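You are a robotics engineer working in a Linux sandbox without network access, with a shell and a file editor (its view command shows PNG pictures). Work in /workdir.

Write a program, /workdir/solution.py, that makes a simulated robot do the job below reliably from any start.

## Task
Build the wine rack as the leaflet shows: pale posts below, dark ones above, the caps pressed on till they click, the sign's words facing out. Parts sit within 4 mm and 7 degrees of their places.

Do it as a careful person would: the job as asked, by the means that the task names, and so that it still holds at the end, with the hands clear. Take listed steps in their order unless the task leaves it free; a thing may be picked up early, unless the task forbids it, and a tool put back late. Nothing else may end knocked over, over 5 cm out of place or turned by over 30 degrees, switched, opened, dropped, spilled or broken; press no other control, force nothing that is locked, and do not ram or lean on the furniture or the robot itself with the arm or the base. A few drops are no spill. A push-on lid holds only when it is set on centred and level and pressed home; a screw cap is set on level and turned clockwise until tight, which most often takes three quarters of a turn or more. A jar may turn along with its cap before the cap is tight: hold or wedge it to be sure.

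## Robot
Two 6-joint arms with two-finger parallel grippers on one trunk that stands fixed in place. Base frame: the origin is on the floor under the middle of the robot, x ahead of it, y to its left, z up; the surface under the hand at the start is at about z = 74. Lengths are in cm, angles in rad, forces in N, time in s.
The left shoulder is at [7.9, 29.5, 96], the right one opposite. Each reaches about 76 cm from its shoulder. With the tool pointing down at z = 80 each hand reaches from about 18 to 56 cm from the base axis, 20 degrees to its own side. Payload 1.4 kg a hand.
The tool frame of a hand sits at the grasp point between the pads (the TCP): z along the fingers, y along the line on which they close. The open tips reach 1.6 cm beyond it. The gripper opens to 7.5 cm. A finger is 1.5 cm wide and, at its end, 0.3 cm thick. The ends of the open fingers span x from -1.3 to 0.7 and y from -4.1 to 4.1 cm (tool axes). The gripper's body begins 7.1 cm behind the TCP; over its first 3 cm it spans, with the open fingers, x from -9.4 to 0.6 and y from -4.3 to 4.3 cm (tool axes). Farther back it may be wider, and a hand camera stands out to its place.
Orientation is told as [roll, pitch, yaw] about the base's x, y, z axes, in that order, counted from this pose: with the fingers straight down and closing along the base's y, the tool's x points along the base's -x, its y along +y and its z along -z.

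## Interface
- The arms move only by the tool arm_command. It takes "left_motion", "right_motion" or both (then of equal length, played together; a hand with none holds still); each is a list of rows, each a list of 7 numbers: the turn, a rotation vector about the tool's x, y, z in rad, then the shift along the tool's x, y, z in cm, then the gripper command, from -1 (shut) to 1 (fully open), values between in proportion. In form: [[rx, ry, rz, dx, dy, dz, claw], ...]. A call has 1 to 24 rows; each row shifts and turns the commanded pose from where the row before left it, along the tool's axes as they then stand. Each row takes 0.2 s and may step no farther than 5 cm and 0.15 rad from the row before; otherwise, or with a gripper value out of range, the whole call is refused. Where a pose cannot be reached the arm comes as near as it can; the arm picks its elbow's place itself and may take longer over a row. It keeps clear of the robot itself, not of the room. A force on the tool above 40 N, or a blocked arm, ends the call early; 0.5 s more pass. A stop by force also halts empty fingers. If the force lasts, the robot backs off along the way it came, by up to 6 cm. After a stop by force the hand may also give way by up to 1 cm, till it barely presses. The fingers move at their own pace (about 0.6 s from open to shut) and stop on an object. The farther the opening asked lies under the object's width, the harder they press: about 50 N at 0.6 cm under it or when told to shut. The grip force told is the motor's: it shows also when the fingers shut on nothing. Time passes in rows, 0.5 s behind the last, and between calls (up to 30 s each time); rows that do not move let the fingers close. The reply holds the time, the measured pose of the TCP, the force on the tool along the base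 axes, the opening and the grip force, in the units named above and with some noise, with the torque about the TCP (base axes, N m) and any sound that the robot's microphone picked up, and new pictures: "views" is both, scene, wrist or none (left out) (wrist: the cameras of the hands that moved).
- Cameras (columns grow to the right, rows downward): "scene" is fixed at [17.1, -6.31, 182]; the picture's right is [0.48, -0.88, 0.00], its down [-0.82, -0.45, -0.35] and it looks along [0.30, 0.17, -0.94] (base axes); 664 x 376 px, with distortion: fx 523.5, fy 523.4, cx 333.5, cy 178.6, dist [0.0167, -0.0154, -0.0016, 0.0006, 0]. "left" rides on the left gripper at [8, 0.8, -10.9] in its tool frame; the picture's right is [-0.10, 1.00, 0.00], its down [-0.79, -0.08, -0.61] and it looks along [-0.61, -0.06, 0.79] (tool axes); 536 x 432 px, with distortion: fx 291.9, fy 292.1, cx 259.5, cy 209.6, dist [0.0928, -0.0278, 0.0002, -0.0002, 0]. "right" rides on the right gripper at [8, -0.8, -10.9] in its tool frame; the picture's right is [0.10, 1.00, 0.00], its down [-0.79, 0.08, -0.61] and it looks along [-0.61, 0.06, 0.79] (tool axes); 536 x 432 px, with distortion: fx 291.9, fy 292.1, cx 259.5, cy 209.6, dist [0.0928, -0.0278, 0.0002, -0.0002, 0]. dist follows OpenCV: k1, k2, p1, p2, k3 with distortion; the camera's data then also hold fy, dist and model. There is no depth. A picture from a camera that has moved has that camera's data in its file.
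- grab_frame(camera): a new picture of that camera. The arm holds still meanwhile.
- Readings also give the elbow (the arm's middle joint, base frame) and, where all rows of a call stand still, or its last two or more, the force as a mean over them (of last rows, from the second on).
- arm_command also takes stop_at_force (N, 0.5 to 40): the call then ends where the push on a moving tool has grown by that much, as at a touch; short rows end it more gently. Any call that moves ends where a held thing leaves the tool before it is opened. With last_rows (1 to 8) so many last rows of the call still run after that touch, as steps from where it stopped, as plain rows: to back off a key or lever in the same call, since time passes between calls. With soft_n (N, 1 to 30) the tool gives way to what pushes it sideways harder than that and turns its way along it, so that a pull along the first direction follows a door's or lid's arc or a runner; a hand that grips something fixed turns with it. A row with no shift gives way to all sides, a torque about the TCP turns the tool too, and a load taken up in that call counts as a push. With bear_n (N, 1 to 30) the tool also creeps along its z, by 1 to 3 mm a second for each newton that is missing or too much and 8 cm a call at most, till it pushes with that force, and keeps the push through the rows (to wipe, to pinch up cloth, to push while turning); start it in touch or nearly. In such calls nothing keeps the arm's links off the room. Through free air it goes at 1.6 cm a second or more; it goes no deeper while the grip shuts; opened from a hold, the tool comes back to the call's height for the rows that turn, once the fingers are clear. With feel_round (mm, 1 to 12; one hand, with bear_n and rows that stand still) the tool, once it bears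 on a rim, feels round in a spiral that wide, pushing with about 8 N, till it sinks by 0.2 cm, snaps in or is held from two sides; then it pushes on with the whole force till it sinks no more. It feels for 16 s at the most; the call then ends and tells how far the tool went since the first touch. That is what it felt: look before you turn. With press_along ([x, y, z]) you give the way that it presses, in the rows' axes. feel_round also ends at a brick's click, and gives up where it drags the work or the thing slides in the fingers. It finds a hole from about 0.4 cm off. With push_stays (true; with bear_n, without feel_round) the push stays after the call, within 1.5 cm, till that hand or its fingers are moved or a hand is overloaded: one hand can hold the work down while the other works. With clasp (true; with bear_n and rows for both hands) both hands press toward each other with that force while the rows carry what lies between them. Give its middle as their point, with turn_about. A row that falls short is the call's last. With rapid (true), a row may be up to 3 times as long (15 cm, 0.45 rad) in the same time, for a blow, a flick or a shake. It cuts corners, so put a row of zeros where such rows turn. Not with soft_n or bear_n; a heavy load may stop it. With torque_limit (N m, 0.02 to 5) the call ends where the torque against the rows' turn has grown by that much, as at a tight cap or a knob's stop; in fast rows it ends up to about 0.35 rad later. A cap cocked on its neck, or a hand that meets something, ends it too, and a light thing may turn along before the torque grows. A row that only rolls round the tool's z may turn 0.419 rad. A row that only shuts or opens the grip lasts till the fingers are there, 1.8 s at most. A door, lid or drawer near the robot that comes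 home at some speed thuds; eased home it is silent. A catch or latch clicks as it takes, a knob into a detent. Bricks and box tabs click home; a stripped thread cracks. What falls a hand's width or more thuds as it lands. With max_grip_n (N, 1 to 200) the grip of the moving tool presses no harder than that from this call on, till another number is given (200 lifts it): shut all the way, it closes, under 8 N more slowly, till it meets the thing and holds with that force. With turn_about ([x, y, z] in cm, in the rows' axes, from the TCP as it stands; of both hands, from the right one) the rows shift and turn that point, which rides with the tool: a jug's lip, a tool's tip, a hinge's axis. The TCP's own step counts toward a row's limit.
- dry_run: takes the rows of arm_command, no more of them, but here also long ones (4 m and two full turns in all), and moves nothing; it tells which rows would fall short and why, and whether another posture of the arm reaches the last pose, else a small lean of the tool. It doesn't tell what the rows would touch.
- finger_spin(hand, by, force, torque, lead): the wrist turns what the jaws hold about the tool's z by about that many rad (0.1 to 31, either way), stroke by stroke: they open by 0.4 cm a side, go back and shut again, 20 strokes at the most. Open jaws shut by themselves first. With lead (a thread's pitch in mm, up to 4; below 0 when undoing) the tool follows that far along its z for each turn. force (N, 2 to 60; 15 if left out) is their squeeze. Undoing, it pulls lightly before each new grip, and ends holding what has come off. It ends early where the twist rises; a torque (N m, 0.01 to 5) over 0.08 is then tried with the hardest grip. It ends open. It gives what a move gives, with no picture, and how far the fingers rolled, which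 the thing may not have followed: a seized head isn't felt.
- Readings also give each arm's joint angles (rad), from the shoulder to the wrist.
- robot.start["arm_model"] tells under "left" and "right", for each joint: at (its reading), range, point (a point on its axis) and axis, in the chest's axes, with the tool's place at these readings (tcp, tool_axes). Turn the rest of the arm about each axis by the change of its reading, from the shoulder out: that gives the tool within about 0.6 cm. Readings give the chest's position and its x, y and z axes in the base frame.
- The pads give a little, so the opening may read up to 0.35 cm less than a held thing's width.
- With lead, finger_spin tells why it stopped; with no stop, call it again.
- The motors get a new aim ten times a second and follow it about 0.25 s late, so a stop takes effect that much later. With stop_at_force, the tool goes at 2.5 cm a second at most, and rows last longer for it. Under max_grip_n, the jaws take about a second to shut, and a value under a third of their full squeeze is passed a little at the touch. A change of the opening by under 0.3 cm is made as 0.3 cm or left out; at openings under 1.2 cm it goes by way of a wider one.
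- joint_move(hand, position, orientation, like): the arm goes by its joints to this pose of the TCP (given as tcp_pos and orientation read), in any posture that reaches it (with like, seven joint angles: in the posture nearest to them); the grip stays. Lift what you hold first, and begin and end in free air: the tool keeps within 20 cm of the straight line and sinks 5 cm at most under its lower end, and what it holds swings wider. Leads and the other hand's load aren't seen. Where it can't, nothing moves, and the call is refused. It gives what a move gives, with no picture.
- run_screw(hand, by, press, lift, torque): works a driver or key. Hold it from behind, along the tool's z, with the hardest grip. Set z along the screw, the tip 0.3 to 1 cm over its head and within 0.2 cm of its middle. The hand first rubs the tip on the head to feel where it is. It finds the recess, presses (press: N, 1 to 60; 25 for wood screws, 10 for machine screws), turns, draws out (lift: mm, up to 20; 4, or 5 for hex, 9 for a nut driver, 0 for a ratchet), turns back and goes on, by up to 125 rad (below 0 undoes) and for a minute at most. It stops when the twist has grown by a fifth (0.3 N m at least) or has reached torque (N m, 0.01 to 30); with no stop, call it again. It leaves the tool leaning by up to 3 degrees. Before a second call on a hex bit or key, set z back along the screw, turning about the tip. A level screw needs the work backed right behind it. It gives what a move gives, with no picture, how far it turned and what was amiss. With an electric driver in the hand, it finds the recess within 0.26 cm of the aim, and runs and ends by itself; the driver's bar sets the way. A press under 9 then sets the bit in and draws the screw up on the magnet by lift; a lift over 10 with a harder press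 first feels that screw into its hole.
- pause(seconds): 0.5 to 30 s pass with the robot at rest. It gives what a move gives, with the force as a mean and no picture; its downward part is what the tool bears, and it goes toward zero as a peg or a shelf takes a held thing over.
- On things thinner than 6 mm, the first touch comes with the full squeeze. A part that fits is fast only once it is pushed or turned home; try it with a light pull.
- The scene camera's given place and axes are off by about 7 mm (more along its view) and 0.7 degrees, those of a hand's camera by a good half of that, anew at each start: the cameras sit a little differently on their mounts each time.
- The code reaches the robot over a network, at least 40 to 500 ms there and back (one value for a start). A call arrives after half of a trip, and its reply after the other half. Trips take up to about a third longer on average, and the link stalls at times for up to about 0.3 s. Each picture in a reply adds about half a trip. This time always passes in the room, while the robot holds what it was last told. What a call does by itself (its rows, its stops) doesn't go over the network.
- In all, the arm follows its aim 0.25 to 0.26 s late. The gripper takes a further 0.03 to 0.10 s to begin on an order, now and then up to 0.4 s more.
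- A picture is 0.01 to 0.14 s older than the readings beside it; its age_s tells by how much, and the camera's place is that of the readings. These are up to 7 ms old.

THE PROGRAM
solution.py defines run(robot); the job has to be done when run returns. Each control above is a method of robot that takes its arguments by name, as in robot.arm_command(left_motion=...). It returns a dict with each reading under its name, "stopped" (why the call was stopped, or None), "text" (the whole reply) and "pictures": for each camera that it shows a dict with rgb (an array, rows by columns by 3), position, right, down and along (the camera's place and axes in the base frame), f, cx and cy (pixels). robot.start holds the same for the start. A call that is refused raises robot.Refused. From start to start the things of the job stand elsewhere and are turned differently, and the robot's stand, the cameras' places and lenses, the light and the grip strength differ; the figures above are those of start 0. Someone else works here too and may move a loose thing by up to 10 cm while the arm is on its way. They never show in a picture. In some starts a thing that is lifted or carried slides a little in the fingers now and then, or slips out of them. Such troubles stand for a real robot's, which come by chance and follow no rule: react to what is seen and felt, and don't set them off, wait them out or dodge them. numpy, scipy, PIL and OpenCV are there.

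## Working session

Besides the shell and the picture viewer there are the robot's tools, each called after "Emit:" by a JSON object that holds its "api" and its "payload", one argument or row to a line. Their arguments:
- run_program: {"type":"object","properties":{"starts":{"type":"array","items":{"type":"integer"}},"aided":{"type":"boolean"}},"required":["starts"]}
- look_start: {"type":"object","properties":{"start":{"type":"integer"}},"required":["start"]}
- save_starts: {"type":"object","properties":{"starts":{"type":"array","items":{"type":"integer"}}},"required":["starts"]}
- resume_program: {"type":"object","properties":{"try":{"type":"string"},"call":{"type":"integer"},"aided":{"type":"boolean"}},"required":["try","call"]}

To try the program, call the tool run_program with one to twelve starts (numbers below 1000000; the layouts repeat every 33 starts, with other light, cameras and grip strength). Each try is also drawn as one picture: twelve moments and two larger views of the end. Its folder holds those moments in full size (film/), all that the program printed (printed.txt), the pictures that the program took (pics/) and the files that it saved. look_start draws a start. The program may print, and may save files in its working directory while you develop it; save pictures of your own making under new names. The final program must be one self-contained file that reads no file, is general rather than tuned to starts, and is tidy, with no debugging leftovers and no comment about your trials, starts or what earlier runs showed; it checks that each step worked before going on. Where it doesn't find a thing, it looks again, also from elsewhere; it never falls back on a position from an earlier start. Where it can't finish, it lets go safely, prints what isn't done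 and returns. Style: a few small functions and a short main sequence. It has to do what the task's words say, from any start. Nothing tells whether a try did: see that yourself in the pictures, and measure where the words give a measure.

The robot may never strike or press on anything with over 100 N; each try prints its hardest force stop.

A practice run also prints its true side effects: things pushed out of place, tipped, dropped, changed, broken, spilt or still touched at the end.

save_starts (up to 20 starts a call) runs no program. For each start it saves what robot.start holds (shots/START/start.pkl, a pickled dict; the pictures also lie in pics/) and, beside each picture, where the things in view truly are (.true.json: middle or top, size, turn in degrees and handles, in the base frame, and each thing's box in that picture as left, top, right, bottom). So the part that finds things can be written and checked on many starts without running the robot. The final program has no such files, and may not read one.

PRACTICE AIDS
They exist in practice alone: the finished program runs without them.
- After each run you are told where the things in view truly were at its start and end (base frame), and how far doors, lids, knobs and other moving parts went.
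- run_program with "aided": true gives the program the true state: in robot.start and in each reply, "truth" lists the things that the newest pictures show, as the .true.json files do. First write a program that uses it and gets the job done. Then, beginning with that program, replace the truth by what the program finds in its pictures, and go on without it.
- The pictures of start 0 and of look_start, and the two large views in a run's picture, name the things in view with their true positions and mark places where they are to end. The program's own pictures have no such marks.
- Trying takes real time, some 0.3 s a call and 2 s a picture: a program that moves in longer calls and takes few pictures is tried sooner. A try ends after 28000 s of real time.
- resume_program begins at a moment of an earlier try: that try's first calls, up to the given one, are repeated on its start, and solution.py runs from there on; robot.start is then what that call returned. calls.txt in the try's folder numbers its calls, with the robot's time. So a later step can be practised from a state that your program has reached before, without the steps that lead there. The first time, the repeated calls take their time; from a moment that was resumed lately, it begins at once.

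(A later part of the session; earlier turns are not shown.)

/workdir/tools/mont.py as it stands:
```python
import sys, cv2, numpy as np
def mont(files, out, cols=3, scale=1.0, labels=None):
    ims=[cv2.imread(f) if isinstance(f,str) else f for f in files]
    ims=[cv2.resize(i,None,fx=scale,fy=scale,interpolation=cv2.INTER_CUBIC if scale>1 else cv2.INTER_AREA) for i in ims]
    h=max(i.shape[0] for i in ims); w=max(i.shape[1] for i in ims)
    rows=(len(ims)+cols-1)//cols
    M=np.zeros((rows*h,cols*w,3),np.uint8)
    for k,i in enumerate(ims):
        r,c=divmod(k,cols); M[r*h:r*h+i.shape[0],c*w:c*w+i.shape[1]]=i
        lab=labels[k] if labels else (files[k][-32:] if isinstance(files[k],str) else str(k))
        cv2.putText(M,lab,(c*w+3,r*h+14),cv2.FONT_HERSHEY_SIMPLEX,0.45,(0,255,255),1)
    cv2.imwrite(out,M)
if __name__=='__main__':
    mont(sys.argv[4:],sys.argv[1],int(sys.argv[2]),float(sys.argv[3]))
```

View /workdir/runs/040_start120/film.png

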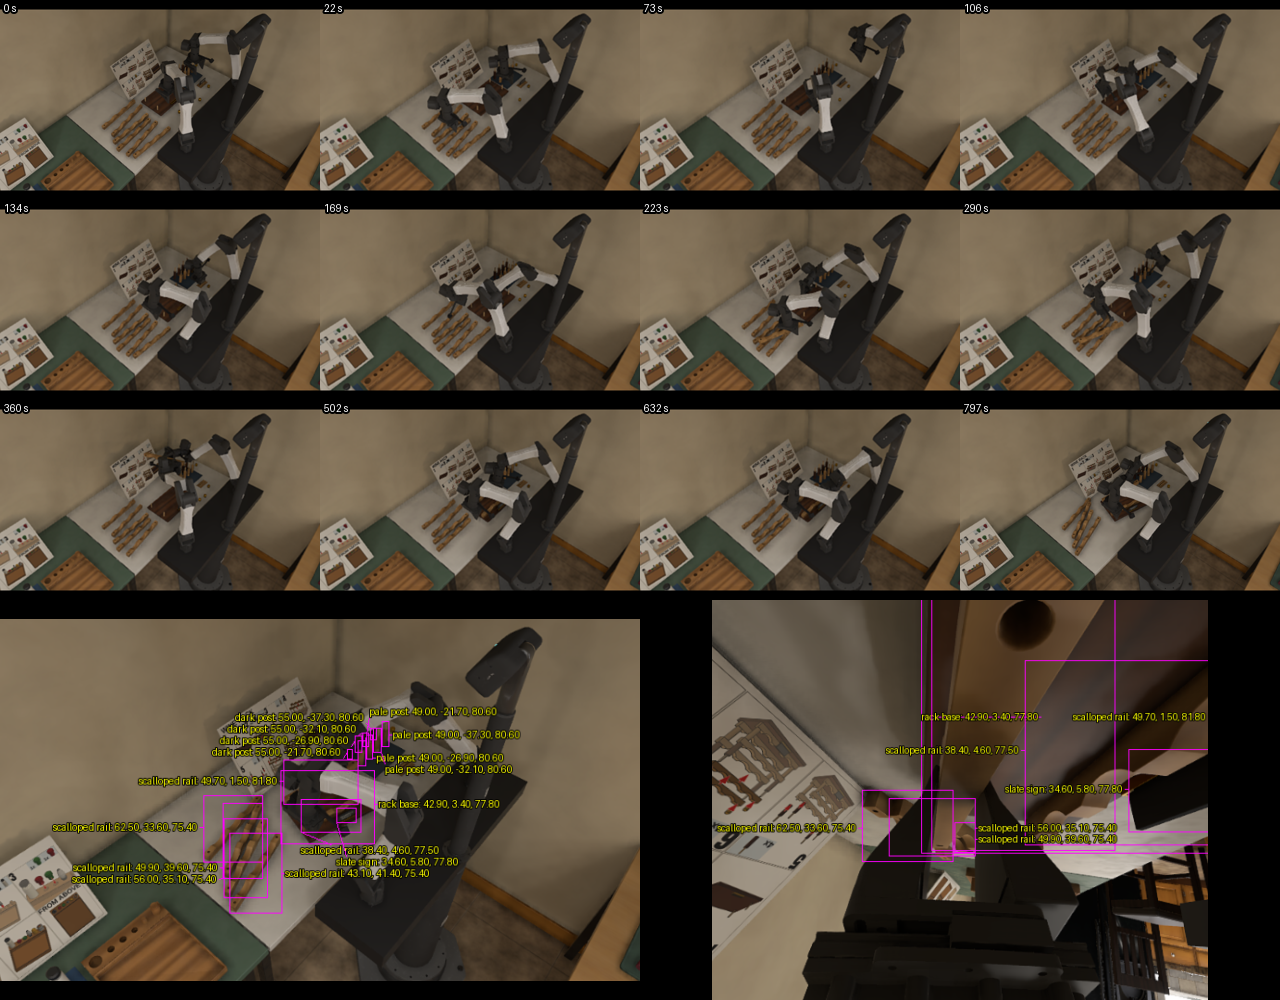

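```bash
cd /workdir; cat runs/040_start120/calls.txt | awk '{printf "%s:%s:%s ", $1,$2,substr($4,1,4)}'; echo; ls runs/040_start120/pics | grep png | tr '\n' ' '; cat tools/seq.py; cat src/h_rig.py
```

```text
1:1.4:arm_ 2:3.2:arm_ 3:4.8:arm_ 4:5.6:arm_ 5:7.9:arm_ 6:9.9:arm_ 7:10.8:arm_ 8:13.1:arm_ 9:15.5:arm_ 10:16.3:arm_ 11:18.2:arm_ 12:21.0:arm_ 13:21.8:arm_ 14:23.7:arm_ 15:26.2:arm_ 16:27.0:arm_ 17:30.1:arm_ 18:33.9:arm_ 19:34.7:arm_ 20:67.8:arm_ 21:73.2:arm_ 22:74.4:arm_ 23:75.2:arm_ 24:76.6:arm_ 25:78.0:arm_ 26:79.2:arm_ 27:80.6:arm_ 28:83.3:arm_ 29:84.1:arm_ 30:85.9:arm_ 31:87.5:arm_ 32:89.1:arm_ 33:90.5:arm_ 34:91.7:arm_ 35:93.7:arm_ 36:94.5:arm_ 37:99.7:arm_ 38:100.7:arm_ 39:104.8:arm_ 40:105.6:arm_ 41:107.0:arm_ 42:108.4:arm_ 43:109.2:arm_ 44:110.6:arm_ 45:112.0:arm_ 46:113.4:arm_ 47:116.0:arm_ 48:117.4:arm_ 49:118.2:arm_ 50:119.4:arm_ 51:121.2:arm_ 52:123.0:arm_ 53:123.8:arm_ 54:127.2:arm_ 55:128.4:arm_ 56:134.0:arm_ 57:135.0:arm_ 58:136.2:arm_ 59:137.0:arm_ 60:138.6:arm_ 61:140.0:arm_ 62:141.2:arm_ 63:142.6:arm_ 64:146.2:arm_ 65:150.4:arm_ 66:152.2:arm_ 67:153.0:arm_ 68:155.3:arm_ 69:156.9:arm_ 70:157.7:arm_ 71:160.1:arm_ 72:161.7:arm_ 73:163.3:arm_ 74:165.9:arm_ 75:168.5:arm_ 76:169.3:arm_ 77:171.2:arm_ 78:173.1:arm_ 79:178.9:arm_ 80:180.1:arm_ 81:182.6:arm_ 82:183.4:arm_ 83:185.2:arm_ 84:186.6:arm_ 85:187.8:arm_ 86:189.2:arm_ 87:192.0:arm_ 88:192.8:arm_ 89:194.0:arm_ 90:194.8:join 91:198.2:arm_ 92:199.0:join 93:203.5:arm_ 94:204.2:arm_ 95:210.2:arm_ 96:211.0:arm_ 97:223.2:arm_ 98:224.0:arm_ 99:228.2:arm_ 100:229.0:arm_ 101:235.3:arm_ 102:236.1:arm_ 103:245.2:arm_ 104:246.0:arm_ 105:252.7:arm_ 106:253.5:arm_ 107:257.8:arm_ 108:258.6:arm_ 109:272.8:arm_ 110:273.6:arm_ 111:278.9:arm_ 112:279.7:arm_ 113:289.9:arm_ 114:290.7:arm_ 115:294.2:arm_ 116:295.0:arm_ 117:302.4:arm_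 118:304.8:arm_ 119:305.6:arm_ 120:323.9:arm_ 121:327.4:arm_ 122:328.1:arm_ 123:329.8:arm_ 124:331.1:arm_ 125:332.3:arm_ 126:333.7:arm_ 127:341.0:arm_ 128:346.7:arm_ 129:349.3:arm_ 130:354.1:arm_ 131:354.9:arm_ 132:357.2:arm_ 133:358.6:arm_ 134:359.8:arm_ 135:361.0:arm_ 136:363.1:arm_ 137:368.5:arm_ 138:369.3:arm_ 139:370.5:arm_ 140:376.0:arm_ 141:376.8:arm_ 142:380.4:arm_ 143:382.0:arm_ 144:382.8:arm_ 145:386.9:arm_ 146:388.5:arm_ 147:389.2:arm_ 148:392.9:arm_ 149:394.5:arm_ 150:396.2:arm_ 151:397.8:arm_ 152:399.6:arm_ 153:400.3:arm_ 154:405.2:arm_ 155:406.8:arm_ 156:408.4:arm_ 157:409.9:arm_ 158:411.8:arm_ 159:413.8:arm_ 160:416.3:arm_ 161:417.1:arm_ 162:420.6:arm_ 163:422.6:arm_ 164:426.4:arm_ 165:427.6:arm_ 166:432.1:arm_ 167:432.9:arm_ 168:434.5:arm_ 169:435.9:arm_ 170:437.0:arm_ 171:438.4:arm_ 172:442.0:arm_ 173:445.9:arm_ 174:447.5:arm_ 175:448.3:arm_ 176:473.5:arm_ 177:475.1:arm_ 178:476.8:arm_ 179:478.4:arm_ 180:479.2:arm_ 181:481.2:arm_ 182:482.8:arm_ 183:484.4:arm_ 184:486.0:arm_ 185:487.2:arm_ 186:488.0:arm_ 187:491.2:arm_ 188:492.1:join 189:495.5:arm_ 190:496.3:join 191:501.7:arm_ 192:502.5:arm_ 193:507.3:arm_ 194:508.1:arm_ 195:516.6:arm_ 196:517.4:arm_ 197:521.4:arm_ 198:522.1:arm_ 199:529.4:arm_ 200:530.8:arm_ 201:534.6:arm_ 202:539.8:arm_ 203:540.6:arm_ 204:546.7:arm_ 205:547.5:arm_ 206:564.2:arm_ 207:565.0:arm_ 208:568.8:arm_ 209:569.6:arm_ 210:576.6:arm_ 211:577.4:arm_ 212:587.0:arm_ 213:588.2:arm_ 214:593.2:arm_ 215:598.7:arm_ 216:599.5:arm_ 217:606.0:arm_ 218:606.8:arm_ 219:615.9:arm_ 220:616.7:arm_ 221:620.9:arm_ 222:621.7:arm_ 223:632.2:arm_ 224:635.9:arm_ 225:637.1:arm_ 226:642.7:arm_ 227:643.5:arm_ 228:649.6:arm_ 229:650.4:arm_ 230:676.2:arm_ 231:677.0:arm_ 232:680.4:arm_ 233:681.2:arm_ 234:688.9:arm_ 235:689.6:arm_ 236:720.9:arm_ 237:723.1:arm_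 238:723.9:arm_ 239:735.5:arm_ 240:736.9:arm_ 241:738.0:arm_ 242:739.4:arm_ 243:748.2:arm_ 244:753.7:arm_ 245:754.5:arm_ 246:755.3:arm_ 247:756.5:arm_ 248:757.4:join 249:765.5:arm_ 250:768.5:arm_ 251:769.5:arm_ 252:770.7:arm_ 253:771.5:join 254:776.0:arm_ 255:776.8:arm_ 256:778.0:arm_ 257:778.8:join 258:785.6:arm_ 259:790.2:arm_ 260:791.5:arm_ 261:797.0:arm_ 
000_left.png 000_right.png 000_scene.png 004_left.png 004_right.png 008_left.png 008_right.png 012_left.png 012_right.png 016_left.png 016_right.png 020_left.png 020_right.png 025_left.png 025_right.png 031_left.png 038_left.png 047_left.png 052_left.png 056_right.png 068_left.png 068_right.png 076_right.png 086_left.png 086_right.png 089_left.png 089_right.png 096_left.png 096_right.png 104_left.png 118_left.png 120_right.png 123_left.png 125_right.png 128_right.png 130_left.png 133_left.png 135_right.png 138_right.png 140_right.png 143_left.png 145_left.png 148_right.png 153_left.png 163_left.png 163_right.png 178_left.png 178_right.png 181_left.png 181_right.png 187_left.png 187_right.png 196_left.png 196_right.png 203_left.png 211_left.png 211_right.png 217_left.png 217_right.png 230_right.png 232_right.png 234_right.png 236_right.png 242_right.png 244_right.png 247_right.png 249_right.png 251_right.png 257_right.png 259_right.png 261_right.png 263_right.png 269_right.png 271_right.png 274_right.png 276_right.png 278_right.png 282_right.png # seq.py run a b [step] : the program's pictures between two numbers, upright
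import sys,glob,cv2,json,numpy as np; sys.path.insert(0,'/workdir/tools')
from mont import mont
r,a,b=sys.argv[1],int(sys.argv[2]),int(sys.argv[3]); n=lambda s:int(s.split('/')[-1].split('_')[0])
F=[f for f in sorted(glob.glob(f'/workdir/runs/{r}/pics/*.png'),key=n) if a<=n(f)<=b][::int(sys.argv[4]) if len(sys.argv)>4 else 1]
mont([cv2.resize(np.clip(cv2.imread(f)[::-1,::-1]*1.25,0,255).astype(np.uint8),(268,216),interpolation=cv2.INTER_AREA) for f in F],'/workdir/view/a.png',5,1,[f.split('/')[-1][:-4]+' %.0f %.0f %.0f'%tuple(json.load(open(f[:-4]+'.json'))['position']) for f in F])
# ---------------------------------------------------------------- moving and looking


class Rig:
    """The robot with all that is known of it and of the table."""

    def __init__(self, robot):
        self.robot, self.reply, self.sounds, self.seen = robot, robot.start, "", []
        self.arms = [Arm(side, robot.start) for side in ("left", "right")]
        self.base, self.steps, self.posts, self.stuck = Part("base", np.eye(4)), [], {}, []
        self.troubles, self.chance = 0, np.random.default_rng(0)
        self.forget()

    def forget(self):
        """Begins with nothing known of the table and of the arms' errors."""
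        self.scene, self.edges, self.missing, self.arranged = Scene(), None, [], False
        self.fixed = [block((15, 200), (-200, 200), (0, TABLE + 15))]
        for arm in self.arms:
            arm.errors = np.zeros(len(ARM_DOUBT))
            self.scene.doubt(arm, ARM_DOUBT)
            self.scene.doubt(arm.camera, [0.3] * 3 + [0.006] * 3)

    def whim(self, shape):
        """Costs by chance that grow with each trouble, so that a step is not tried the same way again."""
        return self.chance.random(shape) * max(0, self.troubles - 1)

    def other(self, arm):
        return self.arms[arm is self.arms[0]]

    def unknown(self):
        """The room in which the lost parts most likely are."""
        return [rod(11, (0, TABLE + part.shape.points[:, 2].max()), *part.T[:2, 3]) for part in self.missing if part.T[0, 3]]

    def space(self, arm):
        """All that is in an arm's way now."""
        other = self.other(arm)
        parts = [part for part in self.scene.parts if part is not arm.load]
        return Space(arm, TRUNK + self.fixed + self.unknown(), parts, other.coarse(other.q))

    def workspace(self, arm, without=None, parts=None):
        """What is in an arm's way while it works on a part, the other arm being parked."""
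        other = self.other(arm)
        parts = [part for part in parts or self.scene.parts if part not in (arm.load, without)]
        return Space(arm, TRUNK + self.fixed[:2], parts, other.coarse(other.parked)[::2])

    def take(self, reply):
        self.reply = reply
        for arm in self.arms:
            before = arm.q
            arm.read(reply)
            if np.abs(arm.q - before).max() > 5e-4:
                self.scene.drift(arm, norm(arm.q - before))

    def play(self, paths, rest=1, **options):
        """Leads arms through lists of joint angles, and lets them rest for some rows."""
        plans = {arm: arm.rows(path) for arm, path in paths.items()}
        count = max(len(rows) for rows, _ in plans.values()) + rest
        motions = {arm.side + "_motion": (rows + [[0.0] * 6 + rows[-1][6:]] * count)[:count]
                   for arm, (rows, _) in plans.items()}
        for first in range(0, count, 24):
            try:
                reply = self.robot.arm_command(**{hand: rows[first:first + 24] for hand, rows in motions.items()}, **options)
            except self.robot.Refused as refusal:
                self.halt(refusal)
            self.take(reply)
            self.sounds += " ".join(line for line in reply["text"].splitlines() if line.startswith("heard"))
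            if reply["stopped"]:
                self.halt(reply["stopped"])
            if "out of reach" in reply["text"]:
                miss = max(norm(arm.chain(path[-1])[0][:3, 3] - arm.reading[:3, 3]) for arm, path in paths.items())
                for arm in paths:
                    arm.guard += 0.7 * (miss > 1.5 and "robot's body" in reply["text"])
                return self.halt("a pose was out of reach" if miss > 1.5 else None)
        for arm, path in paths.items():
            arm.aim = path[-1]
        return reply

    def halt(self, trouble):
        """A motion has ended early: the arms go on from where they are."""
        for arm in self.arms:
            arm.aim, arm.astray = arm.q, True
        if trouble:
            raise Trouble(trouble)

    def align(self, arm):
        """Commands an arm's aim outright, for rows only tell steps from a command that a stop has changed."""
        T, arm.astray = arm.chain(arm.aim)[0] @ DOWN, False
        angles = Rot.from_matrix(T[:3, :3]).as_euler("xyz")
        try:
            self.take(self.robot.joint_move(hand=arm.side, position=T[:3, 3].tolist(), orientation=angles.tolist(),
                                            like=np.insert(arm.aim, 2, 0).tolist()))
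            log("aligned", arm.side, np.degrees(arm.q - arm.aim))  # dev
        except self.robot.Refused as refusal:
            raise Trouble(refusal)

    def move(self, arm, q, opening=None):
        """Goes to these joint angles around all that is in the way; the fingers open first or close last."""
        arm.opening = max(arm.opening, opening or 0.0)
        way = self.space(arm).route(q)
        log("move", arm.side, len(way), arm.true_chain(q)[0][:3, 3])  # dev
        self.play({arm: arm.led([stop for stop in way for _ in range(2)])})
        miss = twist(inv(arm.world()) @ arm.true_chain(q)[0])
        if norm(miss[:3]) > 3 or norm(miss[3:]) > 0.12:
            self.halt(f"the {arm.side} arm did not get where it was sent")
        if arm.astray:
            self.align(arm)
        if opening is not None and opening < arm.opening:
            self.set_fingers(opening, arm)

    def follow(self, arm, path, learn=0.0):
        """Goes through joint angles close by; in free air it can learn how far the joints trail."""
        self.play({arm: arm.led(path)})
        arm.bias = np.clip(arm.bias + learn * (path[-1] - arm.q), -0.03, 0.03)
        log("   ", arm.side[0], len(path), "miss", arm.world()[:3, 3] - arm.true_chain(path[-1])[0][:3, 3], np.degrees(arm.q - path[-1]), arm.sense.astype(int), np.degrees(arm.bias) if learn else arm.force)  # dev

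    def glide(self, arm, *poses, pace=1.2, learn=0.0):
        """Takes the tool straight from pose to pose."""
        path = []
        for start, end in zip((arm.world(), *poses), poses):
            step = twist(inv(start) @ end)
            count = int(max(norm(step[:3]) / pace, norm(step[3:]) / 0.06)) + 1
            path += [start @ pose(*np.split(step * (i + 1) / count, 2)) for i in range(count)]
        self.follow(arm, arm.reach(path), learn)

    def hover(self, arm, T, points, within):
        """Comes down to a pose till these points of its load are in place, all joints sliding as they will below it."""
        for learn in (1.0, 0.7, 0.5, 0.5):
            back, q = arm.reach([shift(z=0.5) @ T, T])
            back -= 0.6 * FRICTION * np.sign(q - back + 3e-4 * arm.sense)
            self.follow(arm, [back, back, (back + q) / 2, q], learn)
            if norm((apply(arm.world() @ inv(T), points) - points) * [1, 1, 0.2]).max() < within:
                break

    def press(self, arm, force):
        """Pushes straight down for a moment."""
        lead = arm.yielding(arm.q, [0, 0, -force])
        self.play({arm: [arm.aim + part * lead for part in (0.4, 0.7, 1, 1, 1, 1, 0.6, 0.3, 0)]})

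    def withdraw(self, arm, up=0.0, back=0.0):
        """Takes the tool up and back along its fingers, as far as it reaches with ease."""
        stages = np.linspace(0, 1, int(max(up, back) / 1.3) + 2)[1:]
        steps = [shift(z=t * up) @ arm.world() @ shift(z=-t * back) for t in stages]
        q, reached = arm.solve(np.array(steps), arm.q)
        path = list(q[np.logical_and.accumulate(reached & np.isfinite(arm.strain(q)))])
        if path:
            self.follow(arm, path)

    def lift_clear(self, arm):
        """Raises a load till it touches nothing."""
        for _ in range(4):
            space = self.workspace(arm)
            if space.gaps(*space.body(arm.q)).min() < 0.2:
                self.withdraw(arm, up=2)

    def relax(self, *arms):
        """Takes the strain out of the joints."""
        self.play({arm: [arm.q + arm.bias] for arm in arms}, rest=0)

    def set_fingers(self, opening, *arms):
        for arm in arms:
            arm.opening = opening
        self.play({arm: [arm.aim] for arm in arms}, rest=1)

    def shoot(self, *arms):
        """A reply with the pictures of these hands."""
        return self.play({arm: [arm.aim] for arm in arms}, rest=0, views="wrist")

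    def views(self, reply):
        return [View(arm, reply, self.other(arm)) for arm in self.arms if arm.side in reply["pictures"]]

    def look(self, *arms, at=None):
        """Takes pictures and fits the estimate to them, with an eye on one part."""
        self.seen = self.views(self.shoot(*arms))
        tally = self.scene.refit(self.seen, at)
        log("refit", self.scene.trials) if len(self.scene.trials) > 1 and np.argmax(self.scene.trials) else None  # dev
        (expected, hits), place = counts(tally, self.base), self.base.T[:3, 3]
        if expected > 150 and hits < 0.55 * expected and self.base not in self.missing:
            around = sorted(itertools.product(range(-9, 10, 3), repeat=2), key=norm)
            tally = self.scene.seek(self.seen, self.base, tally, around)
        if at and at.kind == "rail" and share(tally, at) < 0.78:
            tally = self.scene.seek(self.seen, at, tally, [(-SCALLOP, 0), (SCALLOP, 0)])
        snap(self, tally); self.tally = tally  # dev
        if norm(self.base.T[:3, 3] - place) > 1.2:
            self.arranged = False
            raise Trouble("the rack has been moved")
        return tally
```

```bash
cd /workdir; python3 tools/seq.py 040_start120 56 163; cp view/a.png view/b.png; python3 tools/seq.py 040_start120 163 282; ls runs/040_start120/film; cat runs/040_start120/pics/178_left.json | head -40
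```

```text
00_0s.png
01_22s.png
02_73s.png
03_106s.png
04_134s.png
05_169s.png
06_223s.png
07_290s.png
08_360s.png
09_502s.png
10_632s.png
11_797s.png
{"position": [13.83, 9.34, 106.61], "right": [0.3542, 0.9343, 0.0409], "down": [0.2898, -0.1512, 0.9451], "along": [0.8891, -0.3228, -0.3243], "f": 291.9, "cx": 259.5, "cy": 209.6, "fy": 292.1, "dist": [0.0928, -0.0278, 0.0002, -0.0002, 0], "model": "radial", "age_s": 0.037}
```

View /workdir/view/b.png

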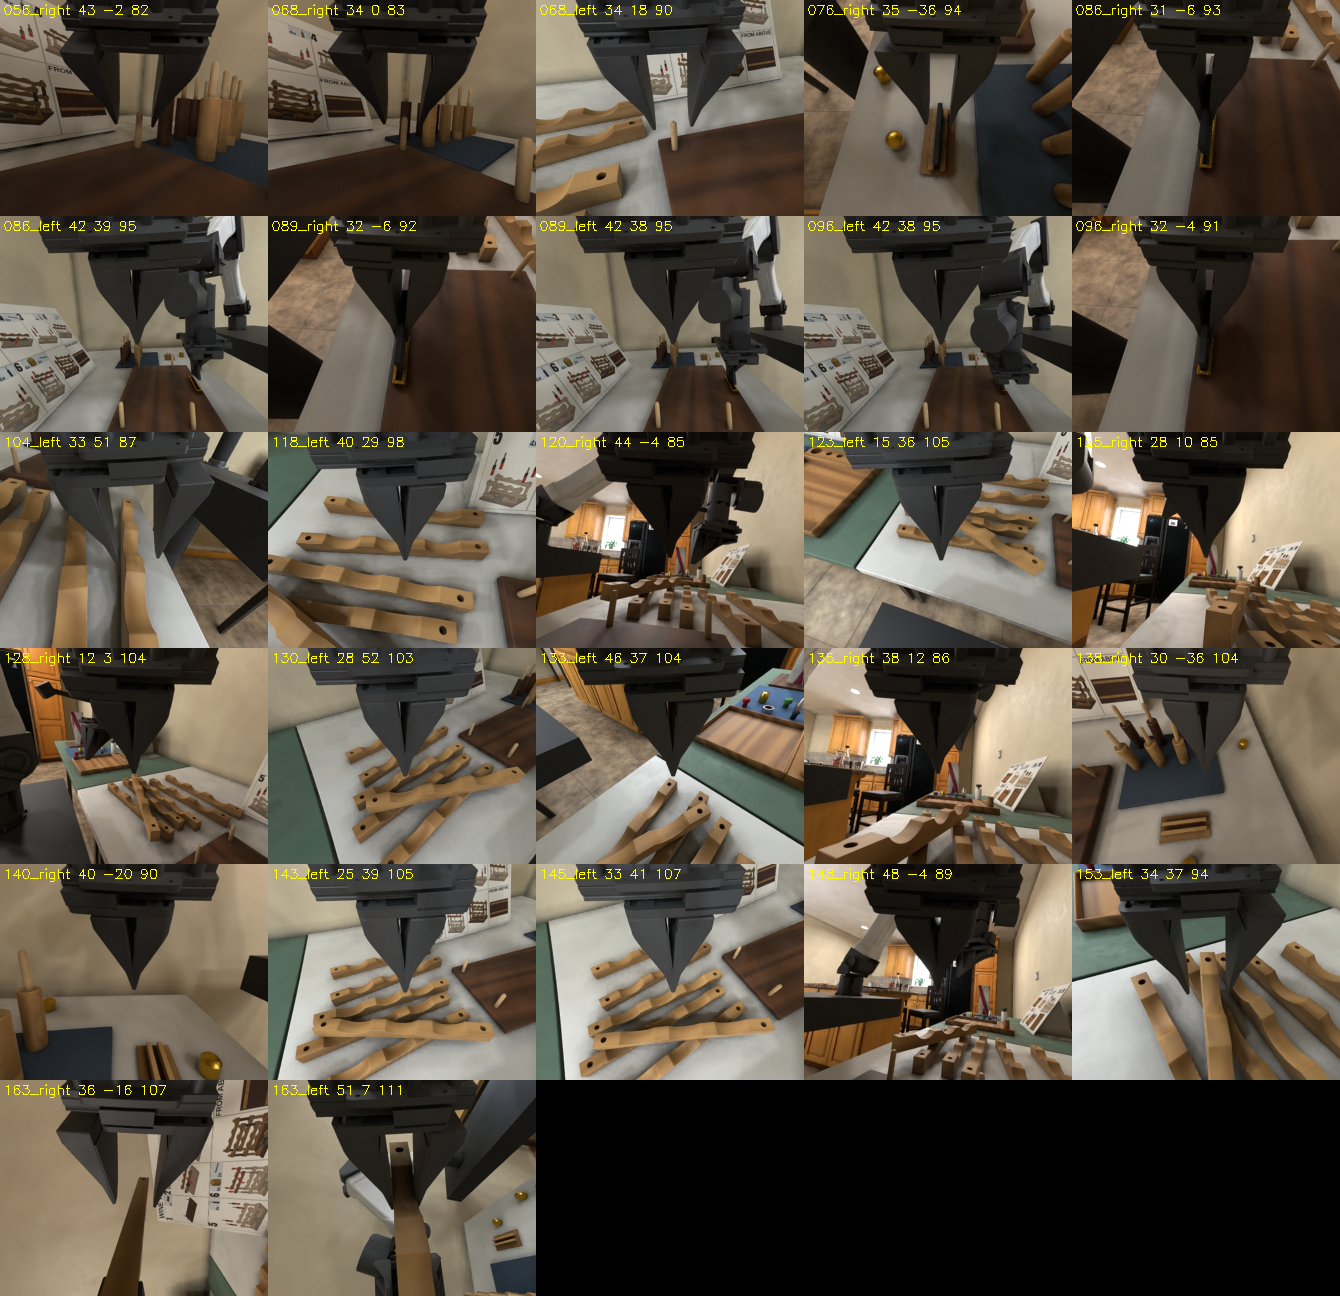

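View /workdir/view/a.png

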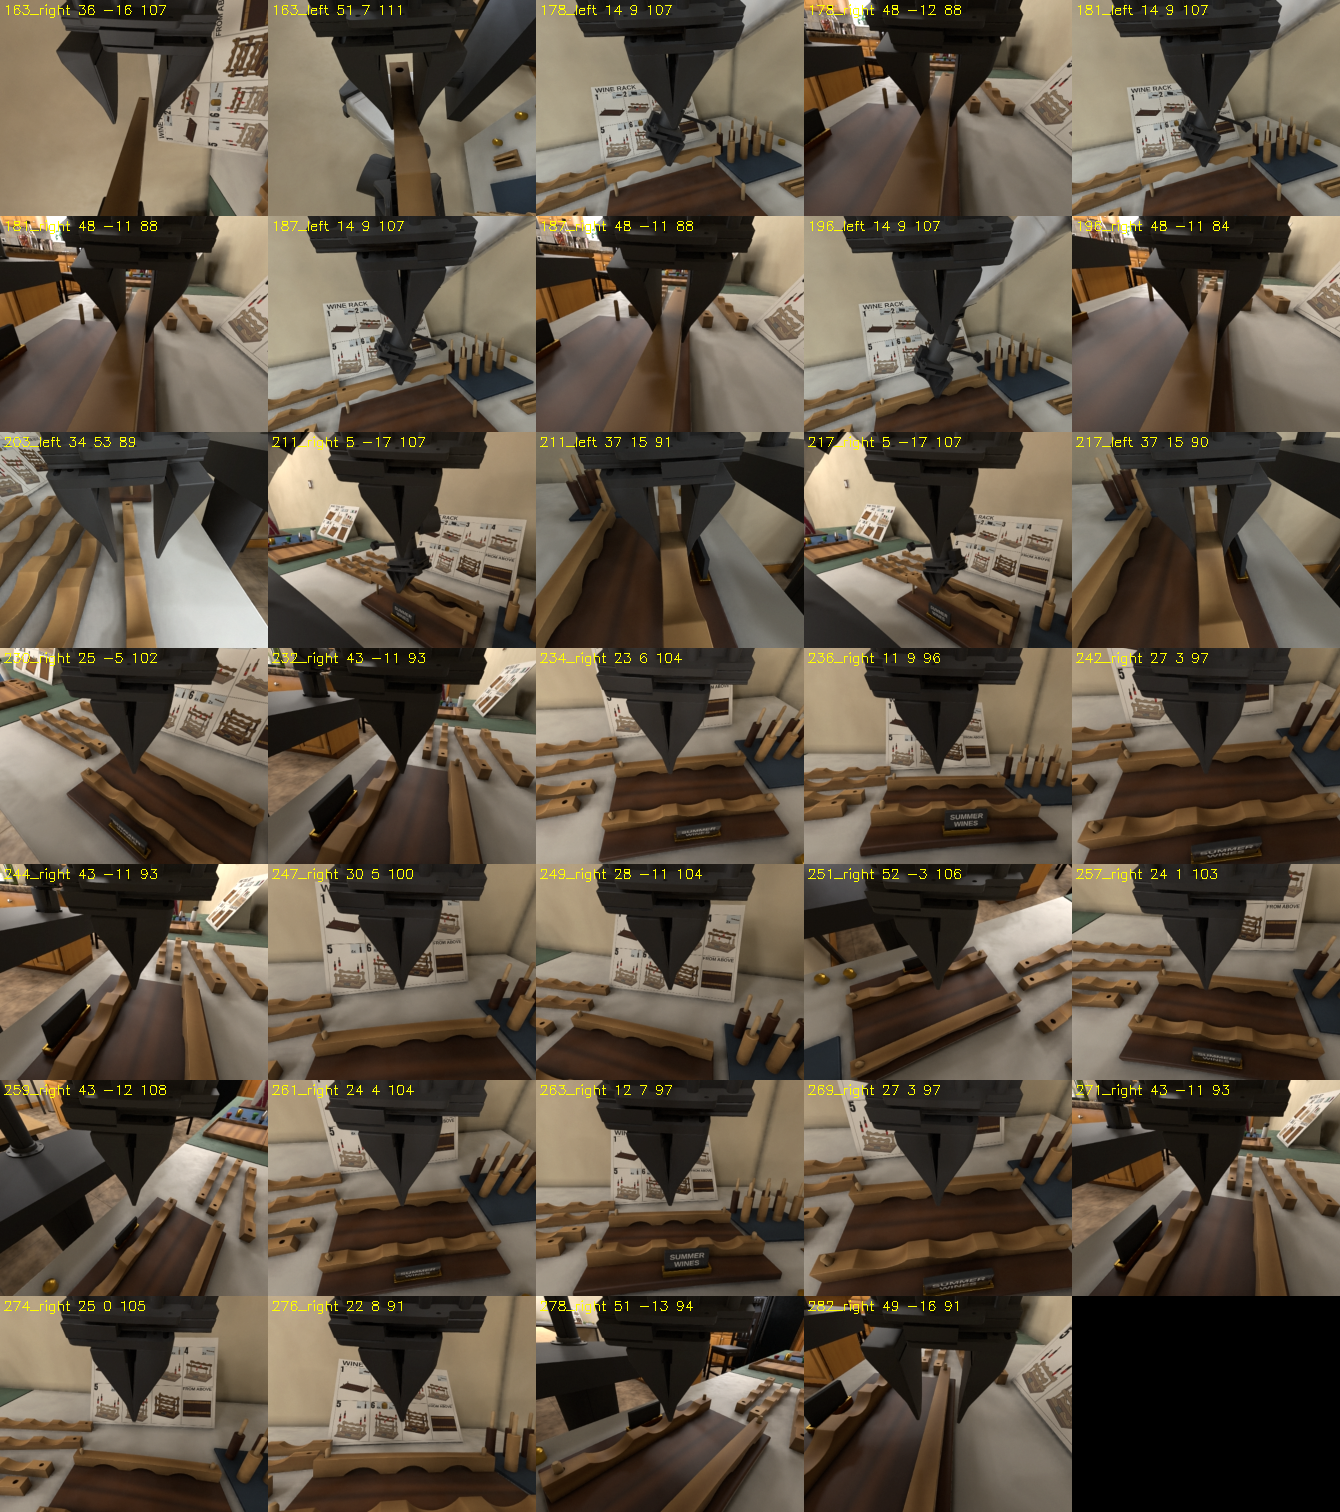

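```bash
cd /workdir; cat src/e_scene.py; grep -n "def best_match" -B2 -A32 src/*.py | cut -d- -f3- | cut -c1-170
```

```text
# ---------------------------------------------------------------- the estimate of arms, cameras and parts

RESTING = np.array([1, 1, 0.03, 0.002, 0.002, 0.05])  # doubt about a part on the table, for 1 cm
SLIDING = np.array([0.8, 0.03, 0.6, 0.015, 0.1, 0.015])  # how far a held part may slide, in the tool's axes
MODEL_DOUBT = np.diag([0.015] * 3 + [0.001] * 3) ** 2  # what one picture cannot tell of a part


class Scene:
    """A Kalman filter over the arms' errors, the cameras' mounts and the poses of all parts."""

    def __init__(self):
        self.slots, self.cov, self.parts = {}, np.zeros((0, 0)), []

    def doubt(self, node, spread):
        """Forgets how well a thing is known, and takes this spread instead."""
        if node not in self.slots:
            self.slots[node] = slice(len(self.cov), len(self.cov) + len(spread))
            self.cov = np.pad(self.cov, (0, len(spread)))
        own = self.slots[node]
        self.cov[own], self.cov[:, own] = 0, 0
        self.loosen(node, spread)

    def loosen(self, node, spread):
        own = self.slots[node]
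        self.cov[own, own] += np.diag(np.square(spread))

    def unsettle(self, part, spread):
        """Adds doubt about a part along the base's axes."""
        own, axes = self.slots[part], np.kron(np.eye(2), part.world()[:3, :3])
        self.cov[own, own] += axes.T @ np.diag(np.square(spread)) @ axes

    def drift(self, arm, moved, scale=1.0):
        """An arm has moved by so many rad: the part of its error that depends on the posture fades."""
        kept = np.exp(-moved / 0.8 - 0.1)
        fade = np.ones(len(self.cov))
        fade[self.slots[arm]][DRIFT] = kept
        self.cov *= np.outer(fade, fade)
        arm.errors[DRIFT] *= kept
        fresh = np.zeros(len(ARM_DOUBT))
        fresh[DRIFT] = scale * ARM_DOUBT[DRIFT] * np.sqrt(1 - kept ** 2)
        self.loosen(arm, fresh)

    def slopes(self, node):
        """How a thing moves with each number of the estimate."""
        J = np.zeros((6, len(self.cov)))
        while node is not None:
            J[:, self.slots[node]] = node.slopes()
            node = node.parent
        return J

    def links(self, edges):
        """For each part in a view: its points, and how it moves against the camera."""
        camera = self.slopes(edges.view.camera)
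        return [(edges.parts[n], edges.owner == n, self.slopes(edges.parts[n]) - camera)
                for n in np.unique(edges.owner)]

    def spread(self, edges):
        """By how many pixels each outline point may be off."""
        slopes, variance = edges.place()[1], np.zeros(len(edges.owner))
        for _, own, J in self.links(edges):
            variance[own] = ((slopes[own] @ (J @ self.cov @ J.T)) * slopes[own]).sum(1)
        return np.sqrt(variance)

    def equations(self, matches, tolerance):
        H, b = np.zeros_like(self.cov), np.zeros(len(self.cov))
        for edges in matches:
            miss, slopes = edges.misses()
            scale = np.maximum(0.6, edges.reach * tolerance)
            weight = edges.good / (1 + (miss / scale) ** 2) ** 2 / (1.5 * scale) ** 2
            for part, own, J in self.links(edges):
                weighted, frame = slopes[own].T * weight[own], part.slopes()
                A = weighted @ slopes[own]
                damp = J.T @ inv(np.eye(6) + A @ frame @ MODEL_DOUBT @ frame.T)
                H, b = H + damp @ A @ J, b + damp @ weighted @ miss[own]
        return H, b

    def snapshot(self):
        return {node: node.state() for node in self.slots}, self.cov.copy()

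    def restore(self, snapshot, step=None):
        states, self.cov = snapshot[0], snapshot[1].copy()
        for node, own in self.slots.items():
            node.restore(states[node], np.zeros(own.stop - own.start) if step is None else step[own])

    def measure(self, J, miss, spread):
        """Takes in a measurement that the estimate misses by so much."""
        gain = self.cov @ J.T @ inv(J @ self.cov @ J.T + np.diag(np.square(spread)))
        self.restore(self.snapshot(), -gain @ miss)
        self.cov -= gain @ J @ self.cov

    def measure_mount(self, camera, pixel):
        """Sets a camera's mount by the pixel at which it sees the shut fingers' tip."""
        def tip(step):
            return camera.project(camera.T @ pose(step[:3], step[3:]), FINGERTIP)[0]
        J = np.zeros((2, len(self.cov)))
        J[:, self.slots[camera]] = np.transpose([(tip(e * 1e-3) - tip(-e * 1e-3)) / 2e-3 for e in np.eye(6)])
        if norm(tip(np.zeros(6)) - pixel) < 30:
            self.measure(J, tip(np.zeros(6)) - pixel, [1.0, 1.2])

    def fit(self, views, first=0.0):
        """Moves the estimate, from a first step on, till the outlines lie on the pictures' edges.

        Gives for each part how many outline points should show, and how many of them do."""
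        before, step, gain, tally = self.snapshot(), np.zeros(len(self.cov)) + first, np.eye(len(self.cov)), {}
        self.restore(before, step)
        for shrink in 0.45 ** np.arange(5):
            matches = [view.outline(self.parts) for view in views]
            matches = [edges for edges in matches if edges is not None and len(edges.owner)]
            for edges in matches:
                edges.search(np.maximum(3, shrink * np.minimum(3 * self.spread(edges) + 2, 60)))
            for tolerance in (0.7, 0.35, 0.2):
                H, b = self.equations(matches, tolerance)
                gain = inv(np.eye(len(H)) + self.cov @ H)
                step = gain @ self.cov @ (H @ step - b)
                self.restore(before, step)
            if all(edges.reach.max() <= 4 for edges in matches):
                break
        self.cov = gain @ self.cov
        self.cov = (self.cov + self.cov.T) / 2
        for edges in matches:
            edges.view.T, edges.view.edges = edges.view.camera.world(), edges
            hit = edges.good & (np.abs(edges.misses()[0]) < 1.5)
            for part, own, _ in self.links(edges):
                tally[part] = tally.get(part, 0) + np.array([own.sum(), hit[own].sum()])
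        return tally

    def refit(self, views, focus):
        """Fits the pictures; where they match badly, it begins anew with more doubt about the arms and one part."""
        before, trials, rng = self.snapshot(), [], np.random.default_rng(0)
        for attempt in range(9):
            self.restore(before)
            for view in views if attempt else []:
                self.drift(view.camera.parent, 1.0, 3)
            if attempt and focus:
                self.shake(focus)
            first = rng.multivariate_normal(np.zeros(len(self.cov)), self.cov - before[1], method="eigh", check_valid="ignore")
            tally = self.fit(views, first * (attempt > 1))
            (expected, hits), own = sum(tally.values(), np.zeros(2)), tally.get(focus, (0, 0))
            gain = hits - expected / 3 + 3 * own[1] - own[0]
            trials.append((gain - bool(attempt) * (15 + 0.08 * abs(gain)), tally, self.snapshot()))
            if hits >= 0.6 * expected and (focus is None or share(tally, focus) > (0.4 if attempt else 0.68)):
                break
        _, tally, state = max(trials, key=lambda trial: trial[0])
        self.trials = [round(trial[0]) for trial in trials]  # dev
        self.restore(state)
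        return tally

    def seek(self, views, part, tally, offsets):
        """Tries other places for a part that matches badly, and takes one that is clearly better."""
        before = self.snapshot()
        best = max(counts(tally, part) @ (-0.5, 1), 0) + 8 + 0.07 * counts(tally, part)[0], tally, before
        for offset in offsets:
            self.restore(before)
            part.T = part.T @ shift(*offset)
            self.shake(part, 1.2)
            tally = self.fit([copy.copy(view) for view in views])
            best = max(best, (counts(tally, part) @ (-0.5, 1), tally, self.snapshot()), key=lambda trial: trial[0])
            log("  tried", offset, counts(tally, part)) if part.kind == "rail" else None  # dev
            if best[2] is not before and counts(best[1], part) @ (-0.7, 1) > 0:
                break
        self.restore(best[2])
        log("SEEK", part.kind, counts(best[1], part), twist(inv(before[0][part]) @ part.T)) if best[2] is not before else None  # dev
        return best[1]

    def shake(self, part, scale=1.0):
        """Adds doubt about a part that may have slid on the table or in the fingers."""
        if part.parent is None:
            self.unsettle(part, scale * RESTING)
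        else:
            self.loosen(part.parent, scale * SLIDING)


def share(tally, part):
    """How much of a part's outline was seen where it should be."""
    expected, hits = tally.get(part, (0, 0))
    return hits / (expected + 4)


def counts(tally, whole):
    """The outline points that should show, and those that do, of a part and all that is built on it."""
    return sum((tally[part] for part in tally if whole in (part, part.parent)), np.zeros(2))


src/f_find.py:123:def best_match(parts, views, kind, poses):
    """Fits a part to all views at once from each of some poses; gives the one that matches best, and how well."""
    scene, part, views, trials = Scene(), Part(kind, np.eye(4)), [copy.copy(view) for view in views], []
    scene.parts = [Part(other.kind, other.world()) for other in parts] + [part]
    for other in scene.parts:
        scene.doubt(other, 0.15 * RESTING)
    for view in views:
        view.camera = copy.copy(view.camera)
        view.camera.parent, view.camera.T = None, view.T
        scene.doubt(view.camera, [0.07] * 3 + [0.002] * 3)
    before, reach = scene.snapshot(), np.ptp(part.shape.points, axis=0) / 2
    spread = np.r_[0.3 + reach / 15, 0.25 / np.maximum(np.roll(reach, 1), np.roll(reach, 2)) * [1, 1, reach[0] != reach[1]]]
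    for T in poses:
        scene.restore(before)
        part.T = T
        scene.doubt(part, spread)
        tally = scene.fit(views)
        expected, hits = tally.get(part, (0, 0))
        trials.append((hits - expected / 2, share(tally, part), part.T))
        log("   match", hits, expected, apply(part.T, part.shape.middle), part.T[:3, 0], part.T[:3, 2])  # dev
    return max(trials, key=lambda trial: trial[0])[1:]


def lettered(views, T):
    """The sign's pose, turned so that its words are where the pictures are light and rippled, and how clear that is."""
    line, trials = np.array([[(x, -0.3, z) for x in np.linspace(-2.0, 2.0, 40)] for z in (2.9, 3.2, 3.5)]), []
    for axis in np.eye(4, 3):
        W = T @ pose((0, 0, 2.1), np.pi * axis) @ shift(z=-2.1)
        score = 0.1 * W[2, 2]
        for view in views:
            pixels, depth = view.camera.project(view.T, apply(W, line))
            facing = unit(W[:3, 3] - view.T[:3, 3]) @ W[:3, 1]
            bare = sample(view.blind | view.taken & (view.expected != BLACK), pixels) == 0
```

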